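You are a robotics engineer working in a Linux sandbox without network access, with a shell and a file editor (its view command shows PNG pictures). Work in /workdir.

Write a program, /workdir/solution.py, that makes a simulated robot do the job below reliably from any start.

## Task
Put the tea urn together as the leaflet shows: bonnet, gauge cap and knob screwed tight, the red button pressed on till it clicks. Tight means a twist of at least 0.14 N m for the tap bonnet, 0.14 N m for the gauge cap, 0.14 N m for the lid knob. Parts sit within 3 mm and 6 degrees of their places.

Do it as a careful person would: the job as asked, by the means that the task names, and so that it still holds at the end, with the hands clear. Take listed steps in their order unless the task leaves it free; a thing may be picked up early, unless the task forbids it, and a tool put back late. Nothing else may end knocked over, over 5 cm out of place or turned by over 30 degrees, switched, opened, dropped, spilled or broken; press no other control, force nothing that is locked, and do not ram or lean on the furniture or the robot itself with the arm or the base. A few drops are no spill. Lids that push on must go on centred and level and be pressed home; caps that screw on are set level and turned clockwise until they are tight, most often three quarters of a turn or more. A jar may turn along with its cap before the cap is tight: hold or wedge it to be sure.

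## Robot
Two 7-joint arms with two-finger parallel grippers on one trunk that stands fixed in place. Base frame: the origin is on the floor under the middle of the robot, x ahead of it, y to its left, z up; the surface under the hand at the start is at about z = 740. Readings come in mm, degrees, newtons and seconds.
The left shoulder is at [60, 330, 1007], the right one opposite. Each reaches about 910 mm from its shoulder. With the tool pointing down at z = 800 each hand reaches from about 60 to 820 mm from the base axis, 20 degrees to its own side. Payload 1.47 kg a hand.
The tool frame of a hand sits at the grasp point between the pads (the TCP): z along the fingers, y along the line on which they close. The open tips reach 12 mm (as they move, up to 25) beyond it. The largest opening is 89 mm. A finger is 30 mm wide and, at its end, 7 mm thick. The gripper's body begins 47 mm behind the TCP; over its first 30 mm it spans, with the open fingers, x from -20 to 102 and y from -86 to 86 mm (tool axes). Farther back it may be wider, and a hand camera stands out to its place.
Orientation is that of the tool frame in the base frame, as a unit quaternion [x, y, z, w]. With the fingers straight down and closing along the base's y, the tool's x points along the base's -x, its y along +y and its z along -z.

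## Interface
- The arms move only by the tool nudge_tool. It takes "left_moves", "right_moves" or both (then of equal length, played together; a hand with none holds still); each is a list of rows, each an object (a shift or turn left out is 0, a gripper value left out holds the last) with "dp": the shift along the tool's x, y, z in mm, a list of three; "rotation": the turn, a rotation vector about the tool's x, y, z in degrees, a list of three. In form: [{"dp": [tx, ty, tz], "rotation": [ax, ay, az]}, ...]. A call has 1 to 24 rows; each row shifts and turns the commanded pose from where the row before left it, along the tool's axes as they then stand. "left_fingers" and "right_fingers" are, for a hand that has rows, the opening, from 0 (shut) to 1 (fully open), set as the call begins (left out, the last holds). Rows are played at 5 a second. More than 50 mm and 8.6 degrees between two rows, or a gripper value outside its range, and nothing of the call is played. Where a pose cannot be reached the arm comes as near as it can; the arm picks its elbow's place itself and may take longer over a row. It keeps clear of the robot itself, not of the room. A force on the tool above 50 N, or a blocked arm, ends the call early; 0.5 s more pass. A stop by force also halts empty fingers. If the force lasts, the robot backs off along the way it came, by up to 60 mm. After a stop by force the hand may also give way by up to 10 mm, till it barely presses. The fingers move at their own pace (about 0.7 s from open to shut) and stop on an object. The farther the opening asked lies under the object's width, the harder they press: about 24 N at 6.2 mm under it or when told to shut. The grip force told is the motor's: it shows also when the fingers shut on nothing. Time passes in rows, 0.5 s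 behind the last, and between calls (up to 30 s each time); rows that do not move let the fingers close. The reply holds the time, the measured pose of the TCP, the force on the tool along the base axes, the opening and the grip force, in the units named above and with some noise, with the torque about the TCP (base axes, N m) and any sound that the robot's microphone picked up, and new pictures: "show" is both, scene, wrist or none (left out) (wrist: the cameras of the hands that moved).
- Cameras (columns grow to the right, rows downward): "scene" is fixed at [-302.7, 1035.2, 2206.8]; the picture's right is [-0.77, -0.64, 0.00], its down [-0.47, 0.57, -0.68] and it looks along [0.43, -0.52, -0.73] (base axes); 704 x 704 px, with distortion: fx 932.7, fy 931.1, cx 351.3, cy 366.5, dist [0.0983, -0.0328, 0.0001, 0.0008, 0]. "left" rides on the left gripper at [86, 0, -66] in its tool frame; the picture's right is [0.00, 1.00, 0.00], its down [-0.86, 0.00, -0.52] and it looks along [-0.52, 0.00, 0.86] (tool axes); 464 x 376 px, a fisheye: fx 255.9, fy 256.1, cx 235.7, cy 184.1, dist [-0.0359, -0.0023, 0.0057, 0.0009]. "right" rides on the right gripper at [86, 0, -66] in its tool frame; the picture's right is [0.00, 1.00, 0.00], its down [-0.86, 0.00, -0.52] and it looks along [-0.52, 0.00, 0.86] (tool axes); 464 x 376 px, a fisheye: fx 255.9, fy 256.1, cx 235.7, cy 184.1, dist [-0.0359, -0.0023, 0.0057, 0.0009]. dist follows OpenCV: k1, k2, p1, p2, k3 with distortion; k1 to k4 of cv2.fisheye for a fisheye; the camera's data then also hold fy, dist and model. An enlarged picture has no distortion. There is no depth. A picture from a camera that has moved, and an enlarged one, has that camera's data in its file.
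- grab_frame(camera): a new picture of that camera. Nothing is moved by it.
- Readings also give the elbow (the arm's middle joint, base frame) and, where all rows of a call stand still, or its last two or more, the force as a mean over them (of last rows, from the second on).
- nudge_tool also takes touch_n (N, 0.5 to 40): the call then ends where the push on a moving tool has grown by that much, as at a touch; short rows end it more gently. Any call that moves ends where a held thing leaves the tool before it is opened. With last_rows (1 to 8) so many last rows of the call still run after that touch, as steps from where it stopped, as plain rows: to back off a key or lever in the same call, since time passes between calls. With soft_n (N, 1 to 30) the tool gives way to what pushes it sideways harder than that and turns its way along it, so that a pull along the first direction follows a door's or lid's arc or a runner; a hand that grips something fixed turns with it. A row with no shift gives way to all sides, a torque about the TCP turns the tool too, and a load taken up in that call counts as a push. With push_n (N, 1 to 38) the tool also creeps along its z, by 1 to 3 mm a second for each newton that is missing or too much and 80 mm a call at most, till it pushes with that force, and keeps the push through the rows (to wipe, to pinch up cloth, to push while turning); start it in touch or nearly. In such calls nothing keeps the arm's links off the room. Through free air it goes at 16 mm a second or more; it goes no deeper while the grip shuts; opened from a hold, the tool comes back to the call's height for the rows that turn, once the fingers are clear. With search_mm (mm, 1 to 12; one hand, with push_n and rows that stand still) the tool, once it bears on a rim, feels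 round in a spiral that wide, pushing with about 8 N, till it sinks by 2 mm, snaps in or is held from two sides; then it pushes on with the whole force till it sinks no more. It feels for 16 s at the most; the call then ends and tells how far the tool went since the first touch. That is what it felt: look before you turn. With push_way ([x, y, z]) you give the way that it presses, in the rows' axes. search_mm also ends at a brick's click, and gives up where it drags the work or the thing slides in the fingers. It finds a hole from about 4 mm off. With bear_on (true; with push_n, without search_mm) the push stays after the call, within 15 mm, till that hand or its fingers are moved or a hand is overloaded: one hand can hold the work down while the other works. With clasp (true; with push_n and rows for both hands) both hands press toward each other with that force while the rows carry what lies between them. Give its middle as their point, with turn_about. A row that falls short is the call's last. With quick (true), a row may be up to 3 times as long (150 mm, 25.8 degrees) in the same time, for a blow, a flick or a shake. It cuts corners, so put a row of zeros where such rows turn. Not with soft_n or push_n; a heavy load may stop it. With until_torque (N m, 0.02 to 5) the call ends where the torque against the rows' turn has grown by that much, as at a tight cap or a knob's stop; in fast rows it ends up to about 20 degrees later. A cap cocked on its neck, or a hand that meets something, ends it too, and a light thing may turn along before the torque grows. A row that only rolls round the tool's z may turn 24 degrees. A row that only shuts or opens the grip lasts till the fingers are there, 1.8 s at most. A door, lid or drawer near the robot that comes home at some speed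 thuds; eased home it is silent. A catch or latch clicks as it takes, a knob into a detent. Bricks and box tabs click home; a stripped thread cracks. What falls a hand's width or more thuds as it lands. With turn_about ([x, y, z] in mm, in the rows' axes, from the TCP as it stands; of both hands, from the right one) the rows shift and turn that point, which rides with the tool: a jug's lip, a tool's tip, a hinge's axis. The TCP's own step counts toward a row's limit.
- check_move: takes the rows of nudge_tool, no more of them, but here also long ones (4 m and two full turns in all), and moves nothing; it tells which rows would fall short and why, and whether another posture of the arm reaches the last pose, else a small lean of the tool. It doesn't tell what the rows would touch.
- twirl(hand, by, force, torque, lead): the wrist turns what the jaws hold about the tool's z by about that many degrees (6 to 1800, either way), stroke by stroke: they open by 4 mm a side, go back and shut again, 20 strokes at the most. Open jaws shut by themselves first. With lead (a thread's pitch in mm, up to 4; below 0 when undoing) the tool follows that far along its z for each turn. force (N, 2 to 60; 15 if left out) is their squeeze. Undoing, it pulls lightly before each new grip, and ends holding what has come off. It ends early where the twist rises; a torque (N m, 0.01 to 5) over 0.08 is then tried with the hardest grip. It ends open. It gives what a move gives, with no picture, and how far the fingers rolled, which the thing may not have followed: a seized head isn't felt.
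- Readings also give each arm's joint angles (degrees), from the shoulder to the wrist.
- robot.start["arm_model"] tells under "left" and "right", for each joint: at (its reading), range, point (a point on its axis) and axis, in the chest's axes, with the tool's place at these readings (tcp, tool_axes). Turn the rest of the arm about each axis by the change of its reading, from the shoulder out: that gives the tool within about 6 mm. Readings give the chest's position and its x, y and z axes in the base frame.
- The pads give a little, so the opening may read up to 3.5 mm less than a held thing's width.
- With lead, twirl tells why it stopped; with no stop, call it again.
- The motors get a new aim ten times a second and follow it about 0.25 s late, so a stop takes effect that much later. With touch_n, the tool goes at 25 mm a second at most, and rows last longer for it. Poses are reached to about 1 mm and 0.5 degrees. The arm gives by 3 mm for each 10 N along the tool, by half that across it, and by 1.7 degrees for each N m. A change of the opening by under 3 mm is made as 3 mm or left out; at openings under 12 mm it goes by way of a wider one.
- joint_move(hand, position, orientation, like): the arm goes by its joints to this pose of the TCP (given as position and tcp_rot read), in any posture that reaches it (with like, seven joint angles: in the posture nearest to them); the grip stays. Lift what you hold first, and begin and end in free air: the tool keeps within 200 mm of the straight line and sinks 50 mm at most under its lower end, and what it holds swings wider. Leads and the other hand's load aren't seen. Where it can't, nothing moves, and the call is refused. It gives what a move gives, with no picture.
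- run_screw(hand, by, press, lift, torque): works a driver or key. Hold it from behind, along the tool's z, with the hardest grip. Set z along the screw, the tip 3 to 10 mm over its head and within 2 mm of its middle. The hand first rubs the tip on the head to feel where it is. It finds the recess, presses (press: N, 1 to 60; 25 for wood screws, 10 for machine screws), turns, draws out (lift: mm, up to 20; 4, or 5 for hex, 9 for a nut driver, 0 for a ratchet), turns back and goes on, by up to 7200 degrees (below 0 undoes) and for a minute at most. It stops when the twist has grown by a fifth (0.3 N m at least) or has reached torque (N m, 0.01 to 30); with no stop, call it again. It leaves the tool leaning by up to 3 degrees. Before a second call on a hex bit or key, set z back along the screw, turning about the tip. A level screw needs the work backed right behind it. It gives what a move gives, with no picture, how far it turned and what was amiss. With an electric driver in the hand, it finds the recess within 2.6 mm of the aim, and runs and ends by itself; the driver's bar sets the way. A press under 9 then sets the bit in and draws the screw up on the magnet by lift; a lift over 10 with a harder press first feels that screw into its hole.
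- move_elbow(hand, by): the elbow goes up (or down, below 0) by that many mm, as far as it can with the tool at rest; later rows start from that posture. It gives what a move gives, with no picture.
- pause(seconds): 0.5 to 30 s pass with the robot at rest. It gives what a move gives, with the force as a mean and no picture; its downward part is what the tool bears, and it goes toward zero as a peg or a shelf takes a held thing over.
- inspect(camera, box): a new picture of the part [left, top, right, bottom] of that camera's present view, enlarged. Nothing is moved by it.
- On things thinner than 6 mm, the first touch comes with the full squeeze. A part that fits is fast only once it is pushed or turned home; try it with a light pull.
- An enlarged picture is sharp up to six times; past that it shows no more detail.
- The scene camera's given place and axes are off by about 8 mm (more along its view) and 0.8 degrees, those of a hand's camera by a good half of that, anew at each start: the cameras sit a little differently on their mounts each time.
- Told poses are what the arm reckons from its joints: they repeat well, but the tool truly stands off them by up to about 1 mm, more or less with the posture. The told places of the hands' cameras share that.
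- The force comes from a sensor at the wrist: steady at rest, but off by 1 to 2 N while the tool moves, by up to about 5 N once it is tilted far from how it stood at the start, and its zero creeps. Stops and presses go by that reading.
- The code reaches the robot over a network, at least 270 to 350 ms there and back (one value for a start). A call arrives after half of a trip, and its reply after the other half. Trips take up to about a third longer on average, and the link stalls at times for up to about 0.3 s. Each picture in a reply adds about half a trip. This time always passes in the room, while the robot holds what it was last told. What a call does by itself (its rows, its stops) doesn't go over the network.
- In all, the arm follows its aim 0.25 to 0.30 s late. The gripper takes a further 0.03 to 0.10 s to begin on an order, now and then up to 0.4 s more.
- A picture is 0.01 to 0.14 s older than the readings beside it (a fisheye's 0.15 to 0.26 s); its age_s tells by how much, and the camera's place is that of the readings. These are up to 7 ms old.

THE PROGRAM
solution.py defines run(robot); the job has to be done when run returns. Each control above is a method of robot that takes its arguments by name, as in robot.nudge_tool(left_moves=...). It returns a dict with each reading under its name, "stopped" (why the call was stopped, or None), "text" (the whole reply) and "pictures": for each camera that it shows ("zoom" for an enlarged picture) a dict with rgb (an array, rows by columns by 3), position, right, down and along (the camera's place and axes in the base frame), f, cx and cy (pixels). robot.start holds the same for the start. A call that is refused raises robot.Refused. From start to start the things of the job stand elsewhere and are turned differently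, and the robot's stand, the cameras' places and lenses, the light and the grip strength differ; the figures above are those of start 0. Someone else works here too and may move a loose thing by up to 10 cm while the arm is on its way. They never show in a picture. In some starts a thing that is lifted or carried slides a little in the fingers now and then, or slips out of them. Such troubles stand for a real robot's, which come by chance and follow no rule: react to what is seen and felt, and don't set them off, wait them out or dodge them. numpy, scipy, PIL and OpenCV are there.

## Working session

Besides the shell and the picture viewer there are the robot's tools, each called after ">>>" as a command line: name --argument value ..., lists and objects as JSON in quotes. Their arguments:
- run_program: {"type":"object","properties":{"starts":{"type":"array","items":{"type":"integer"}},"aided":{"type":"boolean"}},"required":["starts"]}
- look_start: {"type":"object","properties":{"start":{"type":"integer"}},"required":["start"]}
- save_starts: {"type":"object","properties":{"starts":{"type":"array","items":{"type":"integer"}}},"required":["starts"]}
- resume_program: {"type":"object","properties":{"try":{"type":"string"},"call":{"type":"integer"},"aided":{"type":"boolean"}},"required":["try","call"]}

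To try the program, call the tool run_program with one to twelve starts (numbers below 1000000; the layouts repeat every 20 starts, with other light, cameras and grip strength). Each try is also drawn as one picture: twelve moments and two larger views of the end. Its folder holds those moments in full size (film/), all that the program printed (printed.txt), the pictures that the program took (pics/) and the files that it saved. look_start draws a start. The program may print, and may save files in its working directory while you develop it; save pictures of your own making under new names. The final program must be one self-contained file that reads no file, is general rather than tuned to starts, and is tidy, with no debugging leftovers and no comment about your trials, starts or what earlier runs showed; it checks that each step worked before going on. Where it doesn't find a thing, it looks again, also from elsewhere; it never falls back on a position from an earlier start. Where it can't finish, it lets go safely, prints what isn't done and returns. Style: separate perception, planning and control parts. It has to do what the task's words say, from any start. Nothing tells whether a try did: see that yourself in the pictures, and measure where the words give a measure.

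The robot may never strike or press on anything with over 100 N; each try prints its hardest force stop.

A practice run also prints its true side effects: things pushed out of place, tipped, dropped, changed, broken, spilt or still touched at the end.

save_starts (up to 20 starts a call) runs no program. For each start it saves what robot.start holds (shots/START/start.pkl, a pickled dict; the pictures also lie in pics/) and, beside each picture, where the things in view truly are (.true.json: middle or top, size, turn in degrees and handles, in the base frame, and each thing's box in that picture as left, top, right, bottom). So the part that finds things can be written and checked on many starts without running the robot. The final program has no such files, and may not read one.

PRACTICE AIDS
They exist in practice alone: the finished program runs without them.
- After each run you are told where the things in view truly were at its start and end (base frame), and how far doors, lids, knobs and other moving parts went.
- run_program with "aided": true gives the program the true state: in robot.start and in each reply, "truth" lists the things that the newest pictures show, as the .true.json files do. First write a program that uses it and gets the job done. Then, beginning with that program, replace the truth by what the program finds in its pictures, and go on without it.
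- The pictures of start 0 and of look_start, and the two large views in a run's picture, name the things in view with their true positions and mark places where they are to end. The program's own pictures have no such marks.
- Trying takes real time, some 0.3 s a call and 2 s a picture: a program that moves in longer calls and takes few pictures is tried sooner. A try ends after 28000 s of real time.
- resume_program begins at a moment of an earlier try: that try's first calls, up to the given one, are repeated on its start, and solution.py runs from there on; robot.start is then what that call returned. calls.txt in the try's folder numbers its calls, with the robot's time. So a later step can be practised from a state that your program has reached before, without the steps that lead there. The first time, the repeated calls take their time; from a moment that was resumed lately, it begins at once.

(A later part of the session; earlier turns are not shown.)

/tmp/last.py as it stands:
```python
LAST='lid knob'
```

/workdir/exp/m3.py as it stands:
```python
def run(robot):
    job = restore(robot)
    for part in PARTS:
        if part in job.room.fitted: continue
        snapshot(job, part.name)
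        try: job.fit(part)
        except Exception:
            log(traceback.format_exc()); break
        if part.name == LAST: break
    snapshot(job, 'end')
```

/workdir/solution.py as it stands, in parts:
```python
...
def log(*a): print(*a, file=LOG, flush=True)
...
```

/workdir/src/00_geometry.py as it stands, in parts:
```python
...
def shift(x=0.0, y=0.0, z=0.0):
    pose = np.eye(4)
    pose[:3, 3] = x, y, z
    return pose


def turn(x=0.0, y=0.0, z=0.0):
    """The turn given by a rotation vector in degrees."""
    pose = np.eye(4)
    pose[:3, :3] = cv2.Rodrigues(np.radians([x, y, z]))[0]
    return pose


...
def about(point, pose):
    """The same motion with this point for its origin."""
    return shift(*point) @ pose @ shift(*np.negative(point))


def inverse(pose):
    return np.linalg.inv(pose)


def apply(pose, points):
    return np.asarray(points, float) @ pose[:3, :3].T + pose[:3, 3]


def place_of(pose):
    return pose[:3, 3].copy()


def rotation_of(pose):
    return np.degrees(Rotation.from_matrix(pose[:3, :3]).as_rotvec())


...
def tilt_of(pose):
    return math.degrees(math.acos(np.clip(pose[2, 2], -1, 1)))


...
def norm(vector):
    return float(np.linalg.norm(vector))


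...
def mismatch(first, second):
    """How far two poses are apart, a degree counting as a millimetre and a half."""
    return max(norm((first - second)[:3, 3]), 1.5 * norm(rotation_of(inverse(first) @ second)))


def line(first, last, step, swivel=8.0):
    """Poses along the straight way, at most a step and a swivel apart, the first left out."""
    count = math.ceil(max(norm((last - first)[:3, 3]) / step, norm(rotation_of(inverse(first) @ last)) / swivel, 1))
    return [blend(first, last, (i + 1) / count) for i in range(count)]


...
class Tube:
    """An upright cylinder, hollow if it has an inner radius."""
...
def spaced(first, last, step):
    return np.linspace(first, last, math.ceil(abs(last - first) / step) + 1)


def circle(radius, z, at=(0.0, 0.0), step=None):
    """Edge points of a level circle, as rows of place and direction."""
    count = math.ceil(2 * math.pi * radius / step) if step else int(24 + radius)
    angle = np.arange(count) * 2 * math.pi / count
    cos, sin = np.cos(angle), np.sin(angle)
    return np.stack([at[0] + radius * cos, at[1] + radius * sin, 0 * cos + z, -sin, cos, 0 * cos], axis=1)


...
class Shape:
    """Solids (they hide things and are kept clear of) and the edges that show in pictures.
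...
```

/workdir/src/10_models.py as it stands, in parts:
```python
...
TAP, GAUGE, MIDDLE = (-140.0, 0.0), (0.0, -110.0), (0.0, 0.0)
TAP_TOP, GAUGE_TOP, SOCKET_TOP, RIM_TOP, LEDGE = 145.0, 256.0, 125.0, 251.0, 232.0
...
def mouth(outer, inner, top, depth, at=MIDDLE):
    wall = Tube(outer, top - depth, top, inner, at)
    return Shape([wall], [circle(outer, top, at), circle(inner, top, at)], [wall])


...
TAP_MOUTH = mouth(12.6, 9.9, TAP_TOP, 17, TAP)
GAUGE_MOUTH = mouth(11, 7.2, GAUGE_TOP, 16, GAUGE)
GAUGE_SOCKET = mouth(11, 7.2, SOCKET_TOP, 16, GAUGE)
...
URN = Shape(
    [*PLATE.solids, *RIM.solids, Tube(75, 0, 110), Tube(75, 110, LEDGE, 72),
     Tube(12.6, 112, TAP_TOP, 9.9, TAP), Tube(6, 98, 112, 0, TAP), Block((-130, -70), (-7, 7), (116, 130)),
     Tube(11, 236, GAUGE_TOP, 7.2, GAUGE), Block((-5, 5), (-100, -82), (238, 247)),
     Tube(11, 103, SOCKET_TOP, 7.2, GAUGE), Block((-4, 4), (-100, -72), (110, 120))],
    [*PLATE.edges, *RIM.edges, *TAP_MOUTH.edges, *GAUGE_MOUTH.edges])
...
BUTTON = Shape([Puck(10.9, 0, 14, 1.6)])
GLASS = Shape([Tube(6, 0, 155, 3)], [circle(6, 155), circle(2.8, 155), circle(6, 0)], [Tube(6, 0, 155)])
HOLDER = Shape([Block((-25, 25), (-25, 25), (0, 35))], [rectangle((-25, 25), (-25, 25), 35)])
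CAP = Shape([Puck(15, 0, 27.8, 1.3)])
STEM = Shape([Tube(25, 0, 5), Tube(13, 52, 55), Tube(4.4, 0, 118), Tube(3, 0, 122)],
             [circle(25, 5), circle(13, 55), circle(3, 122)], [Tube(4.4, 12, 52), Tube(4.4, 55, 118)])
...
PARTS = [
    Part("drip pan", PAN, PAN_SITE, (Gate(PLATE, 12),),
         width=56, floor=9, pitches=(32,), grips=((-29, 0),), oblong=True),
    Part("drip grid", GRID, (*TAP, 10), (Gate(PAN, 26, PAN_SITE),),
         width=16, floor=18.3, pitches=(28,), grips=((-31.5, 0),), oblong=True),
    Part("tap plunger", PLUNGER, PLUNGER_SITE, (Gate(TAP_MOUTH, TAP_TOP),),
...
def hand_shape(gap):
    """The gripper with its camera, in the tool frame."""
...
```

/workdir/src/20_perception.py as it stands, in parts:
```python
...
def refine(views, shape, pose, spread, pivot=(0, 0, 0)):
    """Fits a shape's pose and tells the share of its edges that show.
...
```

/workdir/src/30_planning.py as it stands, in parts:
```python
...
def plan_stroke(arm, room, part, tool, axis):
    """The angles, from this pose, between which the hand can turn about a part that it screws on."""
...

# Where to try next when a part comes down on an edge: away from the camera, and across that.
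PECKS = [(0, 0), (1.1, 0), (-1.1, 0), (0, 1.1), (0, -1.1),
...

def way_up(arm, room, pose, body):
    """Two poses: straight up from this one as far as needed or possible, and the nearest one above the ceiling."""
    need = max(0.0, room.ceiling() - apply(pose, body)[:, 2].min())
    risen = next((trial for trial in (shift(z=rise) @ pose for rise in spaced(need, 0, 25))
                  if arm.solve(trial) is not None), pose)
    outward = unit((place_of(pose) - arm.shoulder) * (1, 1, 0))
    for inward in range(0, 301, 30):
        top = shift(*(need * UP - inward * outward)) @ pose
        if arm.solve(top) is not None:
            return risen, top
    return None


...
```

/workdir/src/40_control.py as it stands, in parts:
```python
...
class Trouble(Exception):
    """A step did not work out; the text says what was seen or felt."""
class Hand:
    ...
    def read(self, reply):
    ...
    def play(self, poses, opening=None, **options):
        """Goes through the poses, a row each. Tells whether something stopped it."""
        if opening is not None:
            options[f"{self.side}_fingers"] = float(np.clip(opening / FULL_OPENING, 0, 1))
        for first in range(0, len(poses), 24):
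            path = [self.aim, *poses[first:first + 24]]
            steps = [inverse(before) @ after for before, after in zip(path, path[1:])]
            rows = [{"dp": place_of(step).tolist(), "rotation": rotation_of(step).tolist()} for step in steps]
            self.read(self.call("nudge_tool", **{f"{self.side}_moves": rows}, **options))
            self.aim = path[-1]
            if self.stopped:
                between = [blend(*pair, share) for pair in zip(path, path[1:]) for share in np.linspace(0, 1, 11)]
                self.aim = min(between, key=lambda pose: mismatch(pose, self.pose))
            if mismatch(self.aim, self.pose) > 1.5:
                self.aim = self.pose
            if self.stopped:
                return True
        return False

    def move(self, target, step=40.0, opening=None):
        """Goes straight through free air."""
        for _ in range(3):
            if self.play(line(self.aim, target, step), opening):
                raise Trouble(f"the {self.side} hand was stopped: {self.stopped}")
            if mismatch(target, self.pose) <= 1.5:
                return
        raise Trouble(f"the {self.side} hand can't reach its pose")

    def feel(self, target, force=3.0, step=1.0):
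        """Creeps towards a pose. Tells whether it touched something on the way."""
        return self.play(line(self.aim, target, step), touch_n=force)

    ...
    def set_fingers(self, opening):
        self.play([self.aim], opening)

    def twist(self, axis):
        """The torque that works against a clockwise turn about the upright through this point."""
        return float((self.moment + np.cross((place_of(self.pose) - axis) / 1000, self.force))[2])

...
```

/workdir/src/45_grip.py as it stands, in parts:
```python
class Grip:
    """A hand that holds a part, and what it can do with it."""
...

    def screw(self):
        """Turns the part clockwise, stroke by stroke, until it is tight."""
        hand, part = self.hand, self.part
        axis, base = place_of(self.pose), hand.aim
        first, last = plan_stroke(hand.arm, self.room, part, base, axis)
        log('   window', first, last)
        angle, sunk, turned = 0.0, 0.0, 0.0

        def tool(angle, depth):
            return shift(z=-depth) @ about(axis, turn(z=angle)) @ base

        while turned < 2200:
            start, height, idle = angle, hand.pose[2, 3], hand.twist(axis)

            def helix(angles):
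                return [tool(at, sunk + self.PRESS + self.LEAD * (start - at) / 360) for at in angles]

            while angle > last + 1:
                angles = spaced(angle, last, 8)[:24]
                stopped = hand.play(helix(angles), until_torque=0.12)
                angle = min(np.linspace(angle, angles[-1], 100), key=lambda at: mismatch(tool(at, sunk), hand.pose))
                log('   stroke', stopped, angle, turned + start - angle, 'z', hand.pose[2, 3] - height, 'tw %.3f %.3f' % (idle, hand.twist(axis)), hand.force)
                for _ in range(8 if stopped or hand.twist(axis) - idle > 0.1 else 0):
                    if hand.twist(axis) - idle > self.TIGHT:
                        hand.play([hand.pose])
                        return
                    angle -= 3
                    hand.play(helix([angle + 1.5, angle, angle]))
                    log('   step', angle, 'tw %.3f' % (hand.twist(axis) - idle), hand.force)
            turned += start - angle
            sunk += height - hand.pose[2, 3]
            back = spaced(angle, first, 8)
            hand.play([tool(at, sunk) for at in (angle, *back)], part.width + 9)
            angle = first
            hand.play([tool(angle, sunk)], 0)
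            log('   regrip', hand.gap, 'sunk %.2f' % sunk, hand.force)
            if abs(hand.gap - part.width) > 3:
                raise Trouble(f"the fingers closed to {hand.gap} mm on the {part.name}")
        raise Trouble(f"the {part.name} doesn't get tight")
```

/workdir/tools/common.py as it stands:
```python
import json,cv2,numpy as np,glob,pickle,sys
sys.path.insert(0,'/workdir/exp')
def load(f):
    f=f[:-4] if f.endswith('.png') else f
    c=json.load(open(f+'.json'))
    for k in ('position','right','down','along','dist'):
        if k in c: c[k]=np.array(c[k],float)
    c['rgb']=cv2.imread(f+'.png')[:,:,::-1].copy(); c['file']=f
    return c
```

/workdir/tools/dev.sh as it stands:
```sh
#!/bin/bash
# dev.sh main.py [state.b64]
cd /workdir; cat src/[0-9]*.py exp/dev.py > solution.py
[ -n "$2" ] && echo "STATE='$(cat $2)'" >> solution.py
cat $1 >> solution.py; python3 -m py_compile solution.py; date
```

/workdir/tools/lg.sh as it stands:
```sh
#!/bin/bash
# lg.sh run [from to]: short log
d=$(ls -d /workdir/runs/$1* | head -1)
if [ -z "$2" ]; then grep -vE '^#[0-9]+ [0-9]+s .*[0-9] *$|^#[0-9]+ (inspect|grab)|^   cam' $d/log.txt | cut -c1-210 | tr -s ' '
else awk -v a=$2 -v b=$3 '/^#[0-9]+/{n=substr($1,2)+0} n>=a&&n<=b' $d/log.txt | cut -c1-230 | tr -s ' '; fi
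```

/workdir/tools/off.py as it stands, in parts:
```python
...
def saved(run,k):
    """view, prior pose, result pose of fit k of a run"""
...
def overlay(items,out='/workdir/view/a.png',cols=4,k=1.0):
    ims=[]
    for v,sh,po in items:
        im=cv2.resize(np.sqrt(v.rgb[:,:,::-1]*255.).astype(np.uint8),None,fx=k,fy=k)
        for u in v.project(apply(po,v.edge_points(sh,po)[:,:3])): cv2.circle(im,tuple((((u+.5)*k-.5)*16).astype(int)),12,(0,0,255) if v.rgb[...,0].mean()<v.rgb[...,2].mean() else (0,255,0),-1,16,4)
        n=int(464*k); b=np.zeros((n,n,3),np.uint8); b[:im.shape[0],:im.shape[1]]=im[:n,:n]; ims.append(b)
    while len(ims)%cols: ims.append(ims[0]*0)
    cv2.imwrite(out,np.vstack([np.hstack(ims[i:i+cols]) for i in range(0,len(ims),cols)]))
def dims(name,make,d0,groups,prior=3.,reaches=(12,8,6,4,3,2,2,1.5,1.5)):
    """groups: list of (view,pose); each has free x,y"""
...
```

```bash
cd /workdir; cat > /tmp/t1.py <<'E'
exec(open('/workdir/tools/off.py').read())
items=[]
for part,k in ((TAP_BONNET,3),(TAP_BUTTON,9),(GAUGE_TUBE,14),(GAUGE_CAP,19),(PUMP_STEM,24)):
    v,pose,out=saved('013',k); _,urn,_=saved('013',k+1)
    held=inverse(v.tool)@pose; v.blockers=[(hand_shape(part.width),v.tool)]
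    t=time.time(); p,s=refine([v],part.shape,pose,(.7,.3,1.5,.7,1,0),apply(inverse(held),(0,0,15)))
    d=inverse(pose)@p; print(part.name,place_of(d),rotation_of(d),'%.2f'%s,'%.1fs'%(time.time()-t)); items.append((v,part.shape,p))
    import copy; v=copy.copy(v); v.blockers=v.blockers+[(part.shape,p),(URN,urn)]+[(o.shape,urn@shift(*o.site)) for o in PARTS[:PARTS.index(part)] if o.site!=part.gates[0].place]
    for g in part.gates:
        e=urn@shift(*g.place); t=time.time(); q,s=refine([v],g.shape,e,(1.5,1.5,0,0,0,0)); print('   gate',place_of(q)-place_of(e),'%.2f'%s,'%.1fs'%(time.time()-t)); items.append((v,g.shape,q))
overlay(items)
E
python3 /tmp/t1.py
```

```text
tap bonnet [0.14 0.29 0.8 ] [ 0.06 -0.8  -0.  ] 0.82 0.1s
   gate [2.99 0.44 0.  ] 1.00 0.2s
   gate [2.33 0.25 0.  ] 0.67 0.2s
red tap button [-0.16  0.14  0.25] [ 0.17 -0.18  0.  ] 0.70 0.1s
   gate [0.58 0.9  0.  ] 0.90 0.2s
gauge tube [2.25 0.56 0.21] [ 0.01 -0.85 -0.  ] 0.79 0.1s
   gate [-1.23 -0.5   0.  ] 0.58 0.2s
   gate [-1.91 -1.26  0.  ] 0.67 0.2s
gauge cap [ 0.94  0.42 -0.82] [ 0.37 -0.51 -0.  ] 0.71 0.1s
   gate [-1.03 -0.13  0.  ] 0.55 0.2s
pump stem [0.65 0.47 0.48] [ 0.11 -0.34 -0.  ] 0.85 0.1s
   gate [-1.52 -1.15  0.  ] 0.97 0.3s
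```

View /workdir/view/a.png

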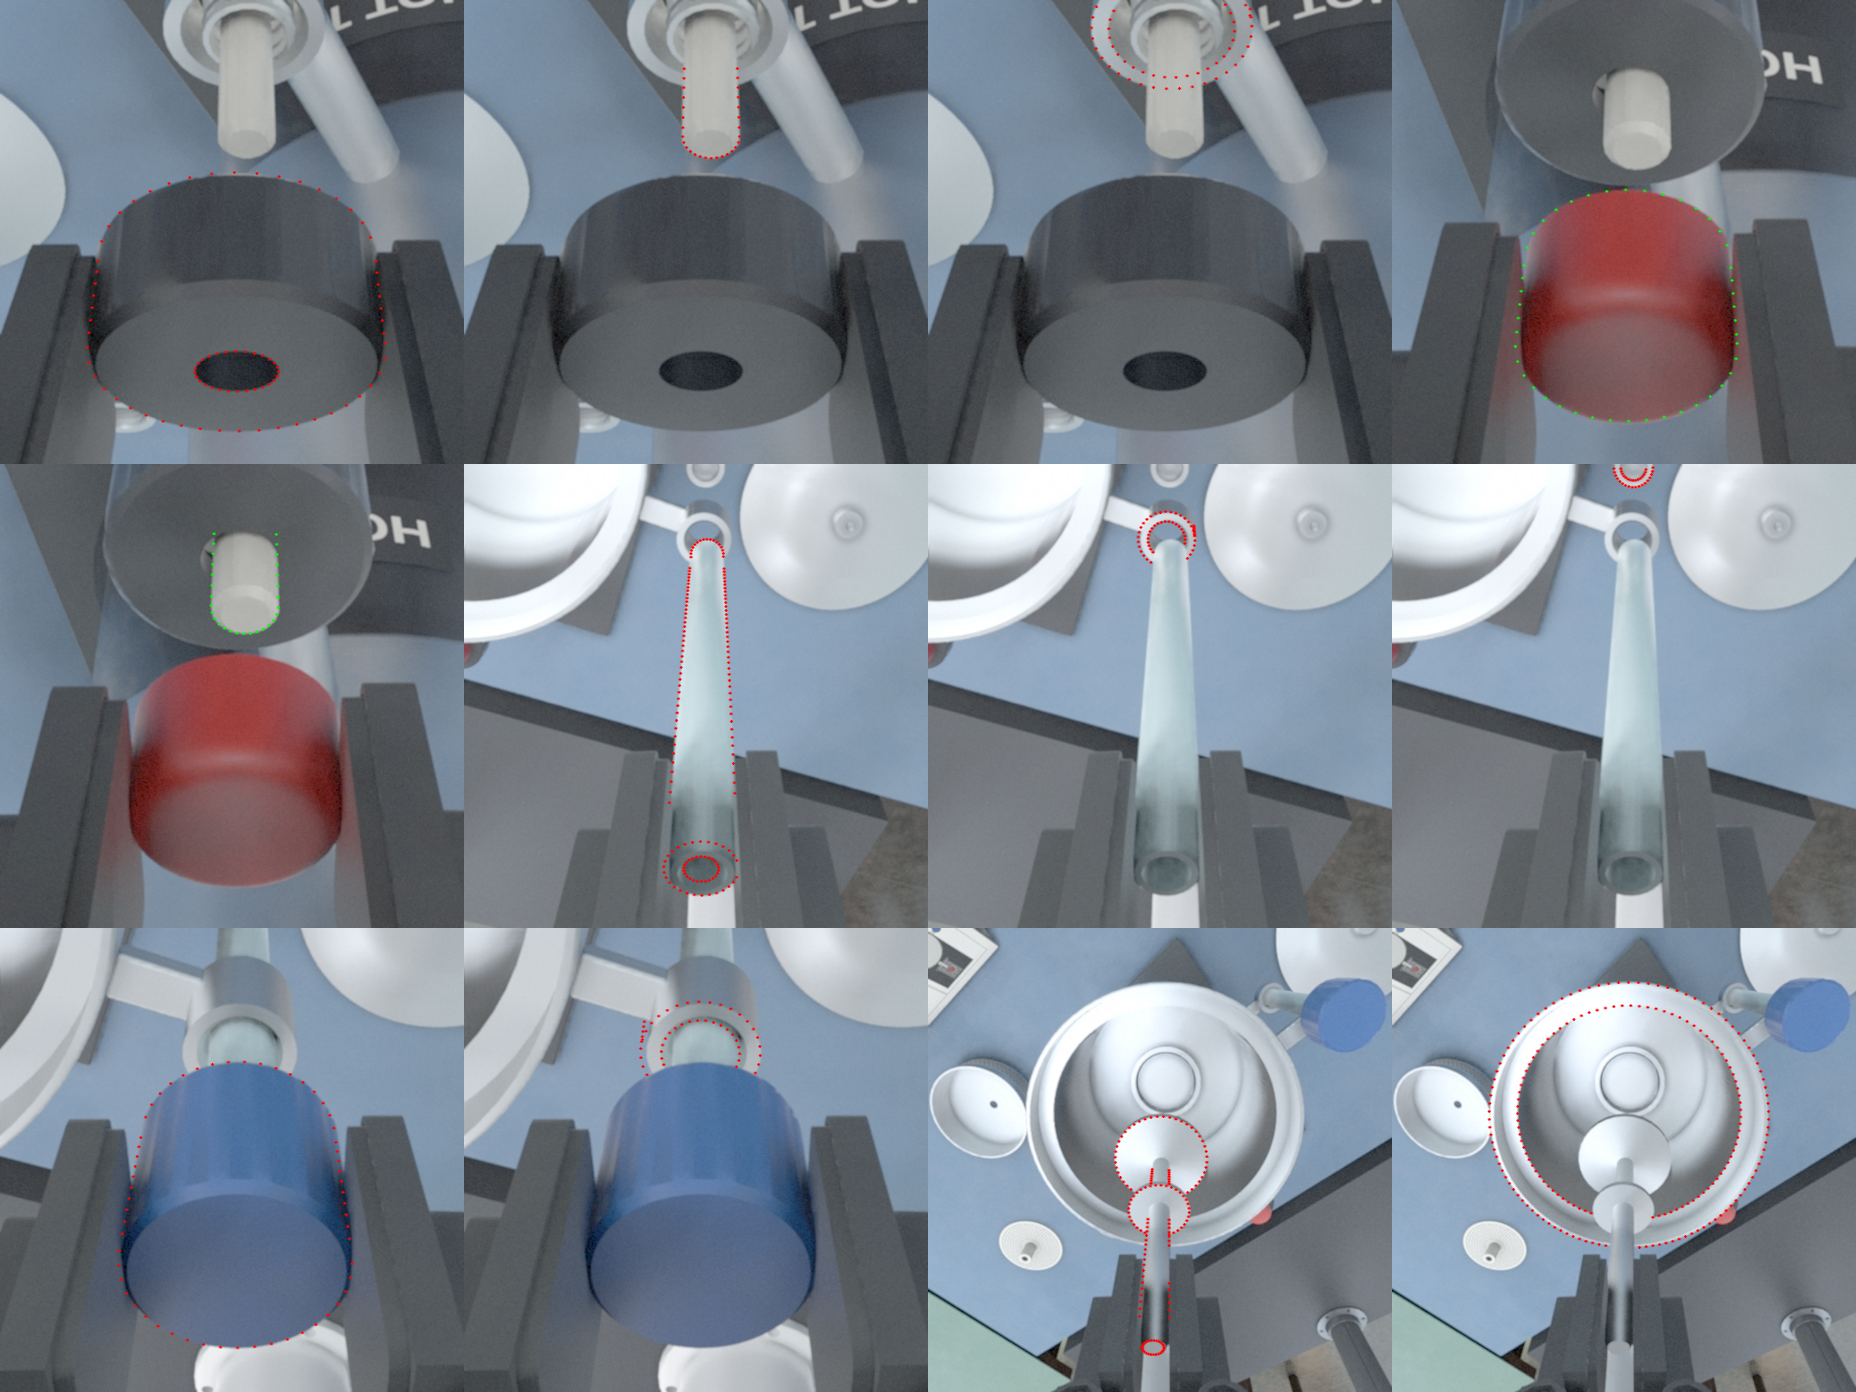

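```bash
cd /workdir; cat > /tmp/t2.py <<'E'
exec(open('/workdir/tools/off.py').read())
items=[]
G=[]
for part,k in ((GAUGE_TUBE,14),(GAUGE_CAP,19)):
    v,pose,out=saved('013',k); _,_,urn=saved('013',k+1); v.blockers=[(hand_shape(part.width),v.tool),(part.shape,out)]
    if part is GAUGE_CAP: v.blockers.append((GLASS,urn@shift(*GAUGE_TUBE.site)))
    G.append((v,urn))
items+=dims('gauge',lambda o,i:mouth(o,i,256,16,GAUGE),dict(o=10.7,i=7.2),G,reaches=(4,3,2,2,1.5,1.5))
G=[]
for k in (12,13,14):
    v,pose,out=saved('013',k); v.blockers=[(hand_shape(12 if k>12 else 32),v.tool)]; G.append((v,out))
items+=dims('glass',lambda o,i,h:Shape([Tube(o,0,h,i)],[circle(o,h,step=o/4.8),circle(i,h,step=i/4.8)],[Tube(o,0,155)]),dict(o=6,i=3.5,h=155),G,reaches=(4,3,2,2,1.5,1.5))
G=[]
for k in (22,23,24):
    v,pose,out=saved('013',k); v.blockers=[(hand_shape(9 if k>22 else 29),v.tool)]; G.append((v,out))
items+=dims('stem',lambda r,t,c,h:Shape([Tube(25,0,5),Tube(c,52,55),Tube(r,0,118),Tube(t,0,h)],[circle(25,5),circle(c,55,step=c/6.1),circle(t,h,step=t/4.8)],[Tube(r,12,52),Tube(r,55,118)]),dict(r=4.4,t=2.8,c=13,h=122),G,reaches=(4,3,2,2,1.5,1.5))
overlay(items)
E
python3 /tmp/t2.py
```

```text
gauge o=10.52 i=7.89 sup 0.93 [array([458.57, -50.86, 740.  ]), array([458.98, -50.48, 740.  ])]
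glass o=6.01 i=3.19 h=155.10 sup 0.67 [array([ 584.36, -374.7 ,  745.  ]), array([ 584.7 , -374.83,  745.  ]), array([ 460.65, -161.49, 1010.35])]
stem r=4.49 t=3.00 c=13.06 h=121.94 sup 0.90 [array([299.36, 453.56, 740.  ]), array([298.8 , 453.14, 740.  ]), array([ 459.27,  -49.01, 1013.57])]
```

View /workdir/view/a.png

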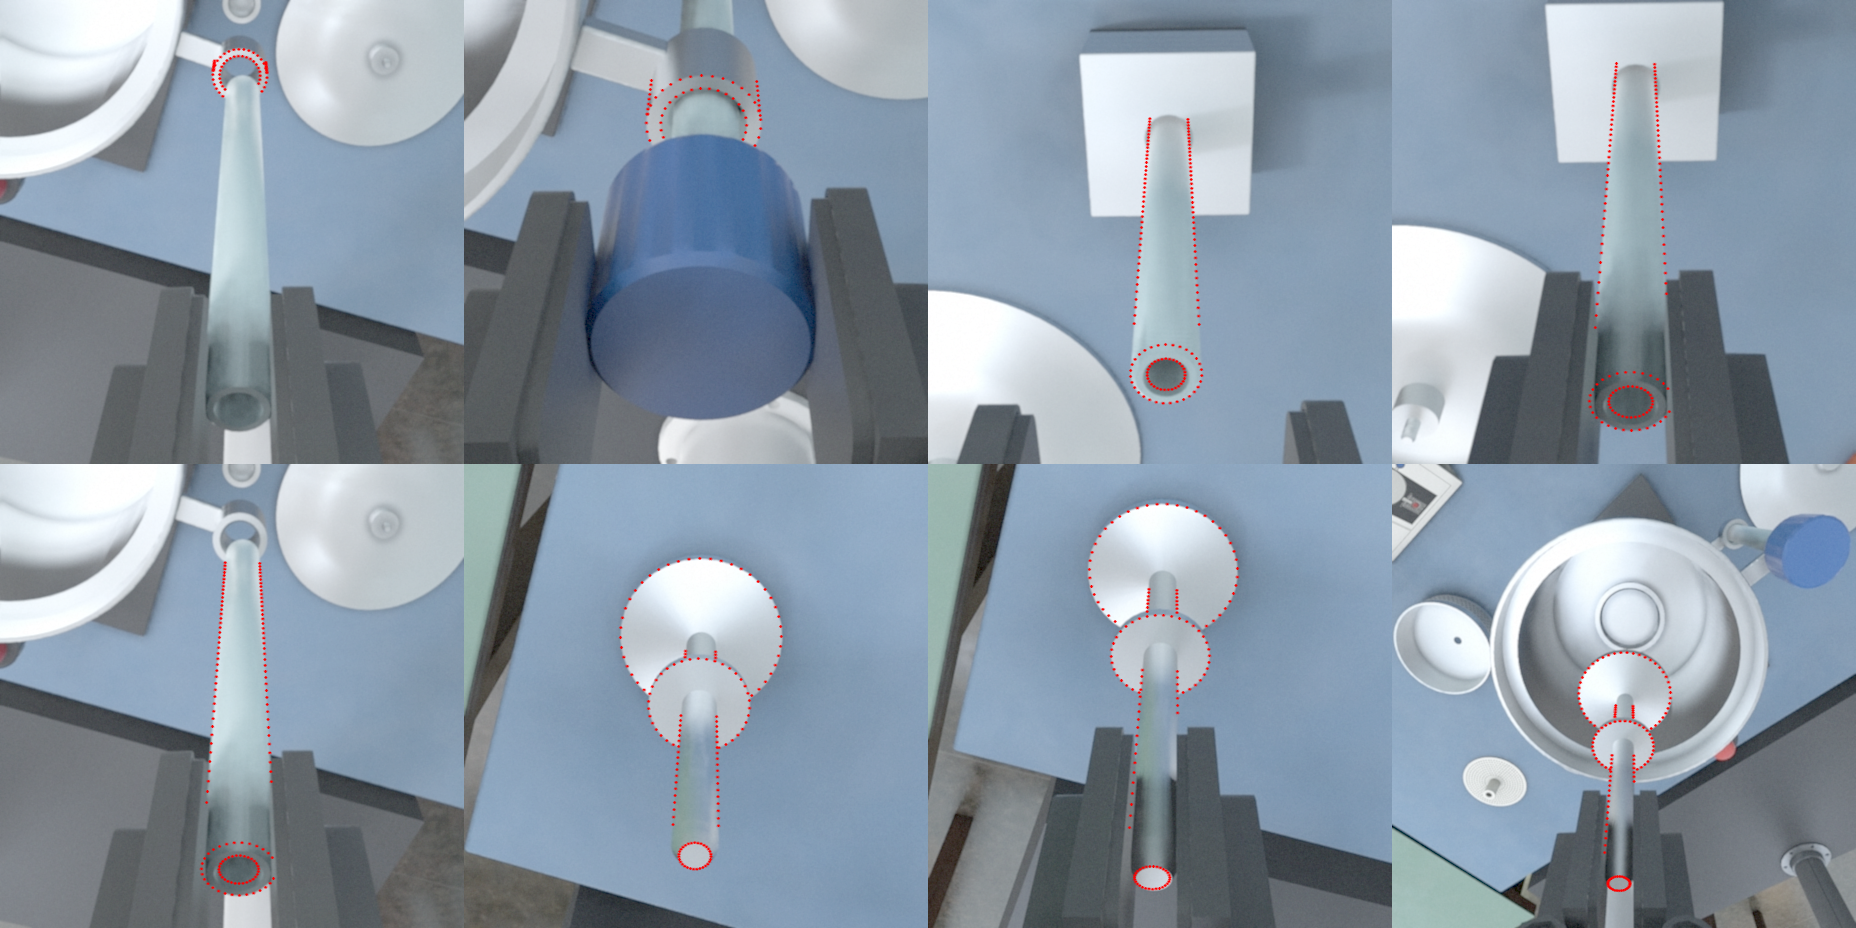

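```bash
cd /workdir; python3 - <<'E'
m=open('src/10_models.py').read()
m=m.replace("mouth(11, 7.2,","mouth(10.5, 7.9,").replace("Tube(11, 236, GAUGE_TOP, 7.2,","Tube(10.5, 236, GAUGE_TOP, 7.9,").replace("Tube(11, 103, SOCKET_TOP, 7.2,","Tube(10.5, 103, SOCKET_TOP, 7.9,")
m=m.replace("circle(2.8, 155)","circle(3.2, 155)").replace("Tube(4.4,","Tube(4.5,")
open('src/10_models.py','w').write(m)
q=open('src/30_planning.py').read()
a=q.index('# Where to try next'); b=q.index('def way_up')
q=q[:a]+'''# Where to try when a part comes down on an edge. Pictures are least sure along x, the way to the camera.
PECKS = [(0, 0), (1, 0), (-1, 0), (0.5, 0.9), (-0.5, -0.9), (2, 0), (-2, 0), (-0.5, 0.9), (0.5, -0.9),
         (1.5, 0.9), (-1.5, -0.9), (1.5, -0.9), (-1.5, 0.9), (0, 1.8), (0, -1.8)]


'''+q[b:]
open('src/30_planning.py','w').write(q)
E
echo "LAST='x'" > /tmp/last.py; tools/dev.sh "/tmp/last.py exp/m3.py" runs/012_start12/state_119_end.b64; cp solution.py /tmp/sol_real.py
# mock: never touches, so make screw trivial
cat >> solution.py <<'E'
_sc=Grip.screw
def _s(self):
    try: _sc(self)
    except Trouble as t: log('T',t)
Grip.screw=_s
E
time python3 tools/mock.py 12; grep -E 'plan|window|Error|Trouble|^T |===' /tmp/mock12/log.txt; cp /tmp/sol_real.py solution.py
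```

```text
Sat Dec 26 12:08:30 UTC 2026
mock done 408.3999999999924 cpu 16.563349883
=== state 119 tap bonnet cpu 1
plan tap bonnet right pitch 18 yaw -140 -> -25 15.775848469666055
   window 60 -40
T the fingers closed to 23.0 mm on the tap bonnet
=== state 139 red tap button cpu 2
plan red tap button right pitch 10 yaw 163 -> -10 10.588541682380184
=== state 157 gauge tube cpu 3
plan gauge tube right pitch 0 yaw -180 -> -160 4.126099945119283
=== state 175 gauge cap cpu 4
plan gauge cap right pitch 0 yaw -166 -> -160 4.073215540706961
   window 165 -160
T the fingers closed to 19.0 mm on the gauge cap
=== state 194 pump stem cpu 6
plan pump stem left pitch 0 yaw -160 -> 140 6.443814773402946
=== state 213 leaf basket cpu 8
plan leaf basket left pitch 0 yaw 161 -> 140 7.347308419937097
=== state 228 white filter disc cpu 9
plan white filter disc left pitch 0 yaw 165 -> 140 7.916061728270547
=== state 244 water spreader cpu 10
plan water spreader left pitch 0 yaw 138 -> 140 4.484046228476968
=== state 259 sealing ring cpu 12
plan sealing ring right pitch 0 yaw 151 -> -140 4.176345342612437
=== state 277 urn lid cpu 14
plan urn lid right pitch 0 yaw -168 -> -140 4.162046006914665
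=== state 295 lid knob cpu 15
plan lid knob right pitch 0 yaw 154 -> -140 4.238572635570257
   window 155 -170
T the fingers closed to 25.0 mm on the lid knob
=== state 314 end cpu 17
real	0m15.718s
user	0m16.441s
sys	0m0.188s
```

>>> resume_program --try "012_start12" --call 119 --aided true

```text
start 12: the program ran to its end; ended at 513 s after 142 calls; force stops 1, the hardest at 50 N; side effects: urn body is still touched; picture: runs/014_start12/film.png
truly, at the start (base frame, mm): drip pan middle [499.0, 388.0, 750.0], turned 40.0 degrees; drip grid middle [272.0, 305.0, 753.0], turned 175.0 degrees; tap plunger middle [241.0, 170.0, 763.0], turned 6.0 degrees; tap spring middle [288.0, -269.0, 746.0], turned -138.0 degrees; gauge tube middle [585.0, -374.0, 822.0], turned -90.0 degrees; pump stem middle [299.0, 455.0, 801.0], turned -70.0 degrees; leaf basket middle [557.0, 153.0, 762.0], turned -109.0 degrees; white filter disc middle [378.0, 298.0, 756.0], turned -85.0 degrees; water spreader middle [337.0, 137.0, 748.0], turned -92.0 degrees; sealing ring middle [341.0, -548.0, 745.0], turned 1.0 degrees; urn lid middle [437.0, -280.0, 759.0], turned -78.0 degrees; tap bonnet middle [245.0, -218.0, 748.0], turned -70.0 degrees; red tap button middle [440.0, -416.0, 747.0], turned -67.0 degrees; gauge cap middle [652.0, -200.0, 754.0], turned 44.0 degrees; lid knob middle [611.0, -498.0, 751.0], turned 164.0 degrees; tea urn middle [410.0, -68.0, 868.0], turned -90.0 degrees
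truly, at the end (base frame, mm): drip pan middle [317.0, -50.0, 756.0], turned -89.0 degrees; drip grid middle [318.0, -50.0, 763.0], turned 91.0 degrees; gauge tube middle [460.0, -160.0, 933.0], turned -70.0 degrees; pump stem middle [299.0, 455.0, 801.0], turned -70.0 degrees; leaf basket middle [557.0, 153.0, 762.0], turned -109.0 degrees; white filter disc middle [378.0, 298.0, 756.0], turned -85.0 degrees; water spreader middle [337.0, 137.0, 748.0], turned -92.0 degrees; sealing ring middle [341.0, -548.0, 745.0], turned 1.0 degrees; urn lid middle [437.0, -280.0, 759.0], turned -78.0 degrees; tap bonnet middle [320.0, -50.0, 884.0], turned 55.0 degrees; red tap button middle [321.0, -49.0, 906.0], turned 121.0 degrees; gauge cap middle [461.0, -160.0, 1005.0], turned -65.0 degrees; lid knob middle [611.0, -498.0, 751.0], turned 164.0 degrees; tea urn middle [410.0, -67.0, 868.0], turned -90.0 degrees; tube holder middle [585.0, -374.0, 757.0], turned -90.0 degrees; red tin lid middle [395.0, 739.0, 746.0], turned -90.0 degrees
```

```bash
cd /workdir; tools/lg.sh 014 | cut -c1-170
```

```text
=== state 119 tap bonnet cpu 0
plan tap bonnet right pitch 18 yaw -140 -> -25 15.762394017856717
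 fit 1 at [ 244.72 -218.99 740. ] d [-0.6 -0.83 0. ] [0. 0. 0.] sup 0.64
 gap 33.2 [-0.1 -0.3 0. ]
 fit 2 at [320.76 -49.99 915.68] d [0.48 0.21 0.68] [-0.01 -0.63 0. ] sup 0.84
 fit 3 at [320.28 -49.91 862. ] d [0.58 0.6 0. ] [0. 0. 0.] sup 1.00
 fit 4 at [460.7 -49.81 740. ] d [1. 0.03 0. ] [0. 0. 0.] sup 0.80
 gate 156.0 (0, 0) False [-139.25 0.61 147.77] [ 0. -0.6 -0.1]
#134 227s nudge r 11 {'touch_n': 3.0} p [320.4 -50.7 914.4] yaw -24.9 f [ 0.3 -0.4 -0.2] m [0.05 0.03 0.02] gap 33.2 27.7 STOP in row 7 (right hand): touch; 's line, as f
 gate 145.0 (0, 0) True [-138.85 -0.09 144.87] [ 0.3 -0.4 -0.2]
#136 230s nudge r 11 {'touch_n': 3.0} p [321.5 -51.2 914.6] yaw -24.9 f [ 0.1 -0.3 0.5] m [0.07 0.02 0.03] gap 33.2 27.8 STOP in row 6 (right hand): touch; 's line, as fa
 gate 145.0 (1, 0) True [-137.76 -0.59 145.07] [ 0.1 -0.3 0.5]
#138 233s nudge r 11 {'touch_n': 3.0} p [319.4 -50.3 911.7] yaw -24.9 f [-1.4 -1.1 0.4] m [-0.02 -0.02 0.01] gap 33.2 27.6 STOP in row 8 (right hand): touch; 's line, as 
 gate 145.0 (-1, 0) True [-139.92 0.27 142.17] [-1.4 -1.1 0.4]
 window 60 -40
 stroke False -39.5959595959596 39.5959595959596 z -0.20000000000004547 tw 0.010 0.031 [-2.3 -2.6 2.9]
 regrip 34.0 sunk 0.20 [-0.4 0. 0.3]
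 stroke False -40.0 139.59595959595958 z -0.39999999999997726 tw 0.030 0.060 [-0.5 -1.9 3.6]
 regrip 33.6 sunk 0.60 [ 0.1 -0.2 0.1]
 stroke False -38.98989898989899 238.58585858585857 z -0.39999999999997726 tw 0.000 0.041 [-0.2 -3.6 3.4]
 stroke False -38.98989898989899 238.58585858585857 z -0.39999999999997726 tw 0.000 0.061 [-0.5 -4.1 3.6]
 stroke False -39.15314763799612 238.7491072339557 z -0.39999999999997726 tw 0.000 0.061 [-0.3 -3.7 3.7]
 regrip 32.8 sunk 1.00 [ 1.3 -1.8 0.3]
 stroke False -40.0 338.74910723395567 z -0.2999999999999545 tw -0.009 0.011 [-0.3 -3.7 4.2]
 regrip 34.0 sunk 1.30 [ 0.9 -2.7 1.5]
 stroke False -40.0 438.74910723395567 z -0.39999999999997726 tw -0.009 0.020 [-0.5 -3.8 3.8]
 regrip 33.6 sunk 1.70 [ 0.2 1. -0.1]
 stroke False -40.0 538.7491072339557 z -0.2999999999999545 tw 0.010 0.030 [-1.3 -0.6 0.2]
 regrip 32.8 sunk 2.00 [-0.1 -1.2 2.3]
#159 294s nudge r 14 {'until_torque': 0.12} p [319.4 -50.8 911.5] yaw 35.0 f [0.3 0.5 0.3] m [0.07 0.06 0.02] gap 32.8 28.0 STOP in row 3 (right hand): the torque grew by
 stroke True 60.0 538.7491072339557 z -0.10000000000002274 tw 0.021 0.020 [0.3 0.5 0.3]
 step 57.0 tw 0.019 [-1.2 -1.5 4.1]
 step 54.0 tw 0.001 [-1.9 -6.6 10.4]
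 step 51.0 tw -0.011 [-4.2 -8.7 15.8]
 step 48.0 tw 0.018 [ -4.3 -10.6 19.1]
 step 45.0 tw 0.016 [ -3.5 -11.1 20.8]
 step 42.0 tw 0.035 [ -0.7 -11.3 22.1]
 step 39.0 tw 0.024 [ -0.9 -10. 20.5]
 step 36.0 tw 0.024 [-0.6 -9.9 20.2]
 stroke False -39.232323232323225 637.9814304662789 z -3.5 tw 0.021 0.051 [ -1. -10.6 21.2]
 regrip 33.6 sunk 5.50 [ 0. -0.5 -0.2]
 stroke False -40.0 737.9814304662789 z -0.2999999999999545 tw 0.010 0.034 [-3.8 -3.4 3.4]
 regrip 33.6 sunk 5.80 [0. 0. 0.]
 stroke False -40.0 837.9814304662789 z -0.5 tw 0.010 0.050 [ 0.3 -3.2 3.2]
 regrip 32.8 sunk 6.30 [-0.1 -0.1 -0.1]
 stroke False -40.0 937.9814304662789 z -0.39999999999997726 tw 0.010 0.041 [-0.9 -3.9 4.4]
 regrip 33.6 sunk 6.70 [-0.1 -0.8 2.5]
 stroke False -40.0 1037.9814304662789 z -0.2999999999999545 tw 0.010 0.041 [-0.8 -3.8 5.2]
 regrip 34.0 sunk 7.00 [ 3.6 2. -0.3]
#183 356s nudge r 14 {'until_torque': 0.12} p [319.6 -50.2 903.7] yaw 7.9 f [-0.9 0.1 0.2] m [ 0.01 -0.05 -0.11] gap 33.6 28.1 STOP in row 6 (right hand): the torque grew
 stroke True 32.72727272727273 1065.2541577390061 z -0.09999999999990905 tw 0.010 -0.110 [-0.9 0.1 0.2]
 step 29.727272727272727 tw 0.171 [-0.3 -1.7 2.4]
 step 26.727272727272727 tw 0.201 [-0.2 -0.6 2.4]
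 step 23.727272727272727 tw 0.251 [ 0.2 -0.6 2.3]
TRUTH [-139.7 0.51 0. ] [876.0, 892.0] 0
 fit 5 at [319.01 -50.13 876.66] d [-0.69 0.38 0.66] [0. 0. 0.] sup 0.65
=== state 190 red tap button cpu 2
plan red tap button right pitch 10 yaw 163 -> -10 10.588943350206314
 fit 6 at [ 439.79 -416.83 740. ] d [-0.52 -0.68 0. ] [0. 0. 0.] sup 0.50
 gap 22.0 [-0.2 0.1 -0.1]
 fit 7 at [319.23 -50.6 924.44] d [0.02 0.22 0.44] [ 0.21 -0.14 -0. ] sup 0.67
 fit 8 at [320.52 -49.94 862. ] d [0.82 0.57 0. ] [0. 0. 0.] sup 1.00
#204 394s nudge r 18 {'touch_n': 3.0} p [320.4 -49.5 929.8] yaw -9.8 f [-0.9 -0.2 0.8] m [ 0. -0.03 0.02] gap 22.0 27.8 STOP in row 15 (right hand): touch; 's line, as fa
 gate 168.0 (0, 0) True [-139.46 1.2 160.64] [-0.9 -0.2 0.8]
 TEXT ['heard: snap']
 pressed 158.74125897101544 [-4.5 -3.3 13.2] True
TRUTH [-139.69 1.51 0. ] [899.0, 913.0] 0
 fit 9 at [318.95 -49.6 899.22] d [-0.74 0.92 0.22] [0. 0. 0.] sup 0.96
=== state 210 gauge tube cpu 3
plan gauge tube right pitch 0 yaw -180 -> -160 4.125972795543577
 fit 10 at [ 583.42 -374.34 745. ] d [-1.58 -0.34 0. ] [0. 0. 0.] sup 0.63
 gap 12.0 [-0.3 0.1 0.1]
 fit 11 at [ 459.71 -160.71 1009.12] d [ 0.53 0.7 -1.18] [ 0.15 -0.29 0. ] sup 0.82
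 fit 12 at [458.72 -51.08 740. ] d [-0.98 -1.23 0. ] [0. 0. 0.] sup 0.95
 fit 13 at [457.89 -51.53 740. ] d [-1.82 -1.68 0. ] [0. 0. 0.] sup 1.00
 gate 256.0 (0, 0) False [ -0.44 -110.89 128.12] [ 0. 0.1 -0.1]
 gate 125.0 (0, 0) False [ -1.8 -111.75 119.12] [-0.2 -0.1 0. ]
TRUTH [ -0.23 -110.16 5. ] [856.0, 1011.0] 0
 fit 14 at [ 459.92 -160.92 856.69] d [-0.31 -1.07 0.69] [0. 0. 0.] sup 0.60
=== state 228 gauge cap cpu 5
plan gauge cap right pitch 0 yaw -166 -> -160 4.073159276994726
 fit 15 at [ 651.49 -200.45 740. ] d [0.03 0.67 0. ] [0. 0. 0.] sup 0.81
 gap 30.0 [-0.1 -0.3 -0.1]
 fit 16 at [ 459.89 -160.03 1013.93] d [0.34 0.35 0.23] [ 0.09 -0.17 -0. ] sup 0.51
 fit 17 at [458.79 -50.19 740. ] d [-0.91 -0.34 0. ] [0. 0. 0.] sup 0.87
#240 464s nudge r 12 {'touch_n': 3.0} p [ 459.7 -159.4 1032.5] yaw -159.7 f [-0.1 -0.1 0.4] m [-0.01 0.04 0.01] gap 30.0 27.7 STOP in row 8 (right hand): touch; 's line, 
 gate 256.0 (0, 0) True [ -0.76 -109.95 256.53] [-0.1 -0.1 0.4]
#242 467s nudge r 11 {'touch_n': 3.0} p [ 458.6 -160. 1032.4] yaw -159.7 f [-0.2 -0.3 0.6] m [0.03 0. 0.01] gap 30.0 27.4 STOP in row 7 (right hand): touch; 's line, as f
 gate 256.0 (1, 0) True [ -1.86 -110.54 256.43] [-0.2 -0.3 0.6]
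#244 470s nudge r 11 {'touch_n': 3.0} p [ 460.7 -159.7 1030.2] yaw -159.7 f [-0.1 0. 0.3] m [ 0. -0.04 0.02] gap 30.0 27.6 STOP in row 8 (right hand): touch; 's line, as 
 gate 256.0 (-1, 0) True [ 0.24 -110.25 254.23] [-0.1 0. 0.3]
 window 165 -160
 stroke False -160.0 160.0 z -1.0 tw 0.020 0.039 [-5.5 -0.9 2.8]
 regrip 29.6 sunk 1.00 [0. 2.6 0.3]
 stroke False -17.317073170731703 342.3170731707317 z -1.099999999999909 tw 0.010 0.055 [-5.7 -1.8 3.9]
#250 494s nudge r 19 {'until_torque': 0.12} p [ 460.1 -159.9 1029.1] yaw -177.6 f [ 0.5 -0.1 0.9] m [ 0.03 0.01 -0.02] gap 29.6 27.8 STOP in row 2 (right hand): the torqu
 stroke True -17.317073170731703 342.3170731707317 z -1.0 tw 0.010 -0.020 [ 0.5 -0.1 0.9]
 step -20.317073170731703 tw 0.011 [-2.7 -1.6 4. ]
 step -23.317073170731703 tw 0.031 [-4.8 -2.2 7.6]
 step -26.317073170731703 tw 0.011 [-6. -3.1 10.6]
 step -29.317073170731703 tw 0.001 [-6.9 -4.8 14.1]
 step -32.3170731707317 tw 0.029 [-10. -6. 17.1]
 step -35.3170731707317 tw 0.027 [-11.6 -6.8 20.5]
 step -38.3170731707317 tw 0.015 [-9.4 -7.8 21.9]
 step -41.3170731707317 tw 0.023 [-9.3 -7.5 21.5]
 stroke False -160.0 485.0 z -4.199999999999818 tw 0.010 0.060 [-15. -6.7 20.6]
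#260 512s nudge r 24 {'right_fingers': 0.44} p [ 461.6 -159.8 1014.4] yaw 40.2 f [0.6 0.3 1. ] m [ 0.08 0.04 -0.01] gap 39.2 0.1 STOP in row 2 (right hand): the force on 
 TEXT ['stops so far: 1, the hardest at 50 N']
#261 nudge_tool REFUSED row 1 steps farther than a row can; nothing moved
Traceback (most recent call last):
 File "solution.py", line 877, in call
 return getattr(self.robot, control)(**arguments)
 ~~~~~~~~~~~~~~~~~~~~~~~~~~~~^^^^^^^^^^^^^
 File "solution.py", line 1198, in f
 try: r = getattr(s.robot, name)(**k)
 ~~~~~~~~~~~~~~~~~~~~~~^^^^^
Refused: row 1 steps farther than a row can; nothing moved

The above exception was the direct cause of the following exception:

Traceback (most recent call last):
 File "solution.py", line 1260, in run
 try: job.fit(part)
 ~~~~~~~^^^^^^
 File "solution.py", line 1166, in fit
 grip.screw()
 ~~~~~~~~~~^^
 File "solution.py", line 1059, in screw
 hand.play([tool(angle, sunk)], 0)
 ~~~~~~~~~^^^^^^^^^^^^^^^^^^^^^^^^
 File "solution.py", line 889, in play
 self.read(self.call("nudge_tool", **{f"{self.side}_moves": rows}, **options))
 ~~~~~~~~~^^^^^^^^^^^^^^^^^^^^^^^^^^^^^^^^^^^^^^^^^^^^^^^^^^^^^^^^^
 File "solution.py", line 879, in call
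 raise Trouble(f"the robot refused {control}: {refusal}") from refusal
<run_path>.Trouble: the robot refused nudge_tool: row 1 steps farther than a row can; nothing moved

=== state 261 end cpu 6
```

```bash
cd /workdir; python3 - <<'E'
c=open('src/40_control.py').read()
c=c.replace('''            if mismatch(self.aim, self.pose) > 1.5:
                self.aim = self.pose''','''            if mismatch(self.aim, self.pose) > 1.8 + 0.4 * norm(self.force):
                self.aim = self.pose''')
c=c.replace("if mismatch(target, self.pose) <= 1.5:","if mismatch(target, self.aim) < 0.1:")
open('src/40_control.py','w').write(c)
g=open('src/45_grip.py').read()
g=g[:g.index('    def screw(self)')]+'''    def screw(self):
        """Turns the part clockwise, stroke by stroke, until it is tight."""
        hand, part = self.hand, self.part
        axis, base = place_of(self.pose), hand.aim
        first, last = plan_stroke(hand.arm, self.room, part, base, axis)
        log('   window', first, last)
        loose = 360 * (part.thread - 1.3) / self.LEAD if tilt_of(base) > 175 else 0.0
        angle, sunk, turned = 0.0, 0.0, 0.0

        def tool(at, depth):
            return shift(z=-depth) @ about(axis, turn(z=at)) @ base

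        while turned < 2000:
            start, height, idle = angle, hand.pose[2, 3], hand.twist(axis)

            def helix(angles):
                return [tool(at, sunk + self.PRESS + self.LEAD * (start - at) / 360) for at in angles]

            for _ in range(4):
                brisk = np.clip(start - loose + turned, last, angle)
                stopped = hand.play(helix([*spaced(angle, brisk, 18)[1:], *spaced(brisk, last, 8.4)[1:]]),
                                    until_torque=0.13, quick=bool(brisk < angle))
                angle = min(spaced(angle, last, 0.5), key=lambda at: mismatch(tool(at, sunk), hand.aim))
                log('   stroke', stopped, angle, turned + start - angle, 'z', hand.pose[2, 3] - height, 'tw %.3f %.3f' % (idle, hand.twist(axis)), hand.force)
                for _ in range(5 if stopped or hand.twist(axis) - idle > 0.1 else 0):
                    angle -= 3
                    hand.play(helix([angle + 1.5, angle]))
                    log('   step', angle, 'tw %.3f' % (hand.twist(axis) - idle), hand.force)
                    if hand.twist(axis) - idle > self.TIGHT:
                        hand.play([hand.pose])
                        return
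                if angle < last + 5:
                    break
            turned += start - angle
            sunk = min(sunk + height - hand.pose[2, 3], part.thread)
            hand.glide([tool(at, sunk) for at in (angle, *spaced(angle, first, 24))], part.width + 9, quick=True)
            angle = first
            hand.set_fingers(0)
            log('   regrip', hand.gap, 'sunk %.2f' % sunk, hand.force)
            if abs(hand.gap - part.width) > 3:
                raise Trouble(f"the fingers closed to {hand.gap} mm on the {part.name}")
        raise Trouble(f"the {part.name} doesn't get tight")
'''
open('src/45_grip.py','w').write(g)
c=open('src/40_control.py').read()
a=c.index('    def move(self'); b=c.index('    def feel(self')
c=c[:a]+'''    def glide(self, poses, opening=None, **options):
        """Goes through poses at which nothing should be in the way."""
        if self.play(poses, opening, **options):
            raise Trouble(f"the {self.side} hand was stopped: {self.stopped}")

    def move(self, target, step=45.0, opening=None):
        """Goes straight through free air."""
        for _ in range(3):
            self.glide(line(self.aim, target, step), opening)
            if mismatch(target, self.aim) < 0.1:
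                return
        raise Trouble(f"the {self.side} hand can't reach its pose")

'''+c[b:]
open('src/40_control.py','w').write(c)
e=open('exp/m3.py').read()
e=e.replace("if part in job.room.fitted: continue","if part in job.room.fitted or part.name in SKIP: continue")
open('exp/m3.py','w').write(e)
E
echo "LAST='x'; SKIP=['tap bonnet','red tap button','gauge tube','gauge cap']" > /tmp/last.py; tools/dev.sh "/tmp/last.py exp/m3.py" runs/012_start12/state_119_end.b64;  python3 tools/mock.py 12; tail -8 /tmp/mock12/log.txt | cut -c1-200
```

```text
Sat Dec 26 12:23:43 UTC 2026
mock done 227.69999999999868 cpu 9.9778744
    try: r = getattr(s.robot, name)(**k)
             ~~~~~~~~~~~~~~~~~~~~~~^^^^^
  File "/workdir/tools/mock.py", line 26, in nudge_tool
    assert np.linalg.norm(r['dp'])<=50 and np.linalg.norm(r['rotation'])<=8.6,r
           ^^^^^^^^^^^^^^^^^^^^^^^^^^^^^^^^^^^^^^^^^^^^^^^^^^^^^^^^^^^^^^^^^^
AssertionError: {'dp': [-0.008402077066591573, -0.00982239321990619, 1.4944444444445253], 'rotation': [-2.2084572951802212e-32, 6.507297706703035e-33, 17.0]}

=== state 230 end cpu 10
```

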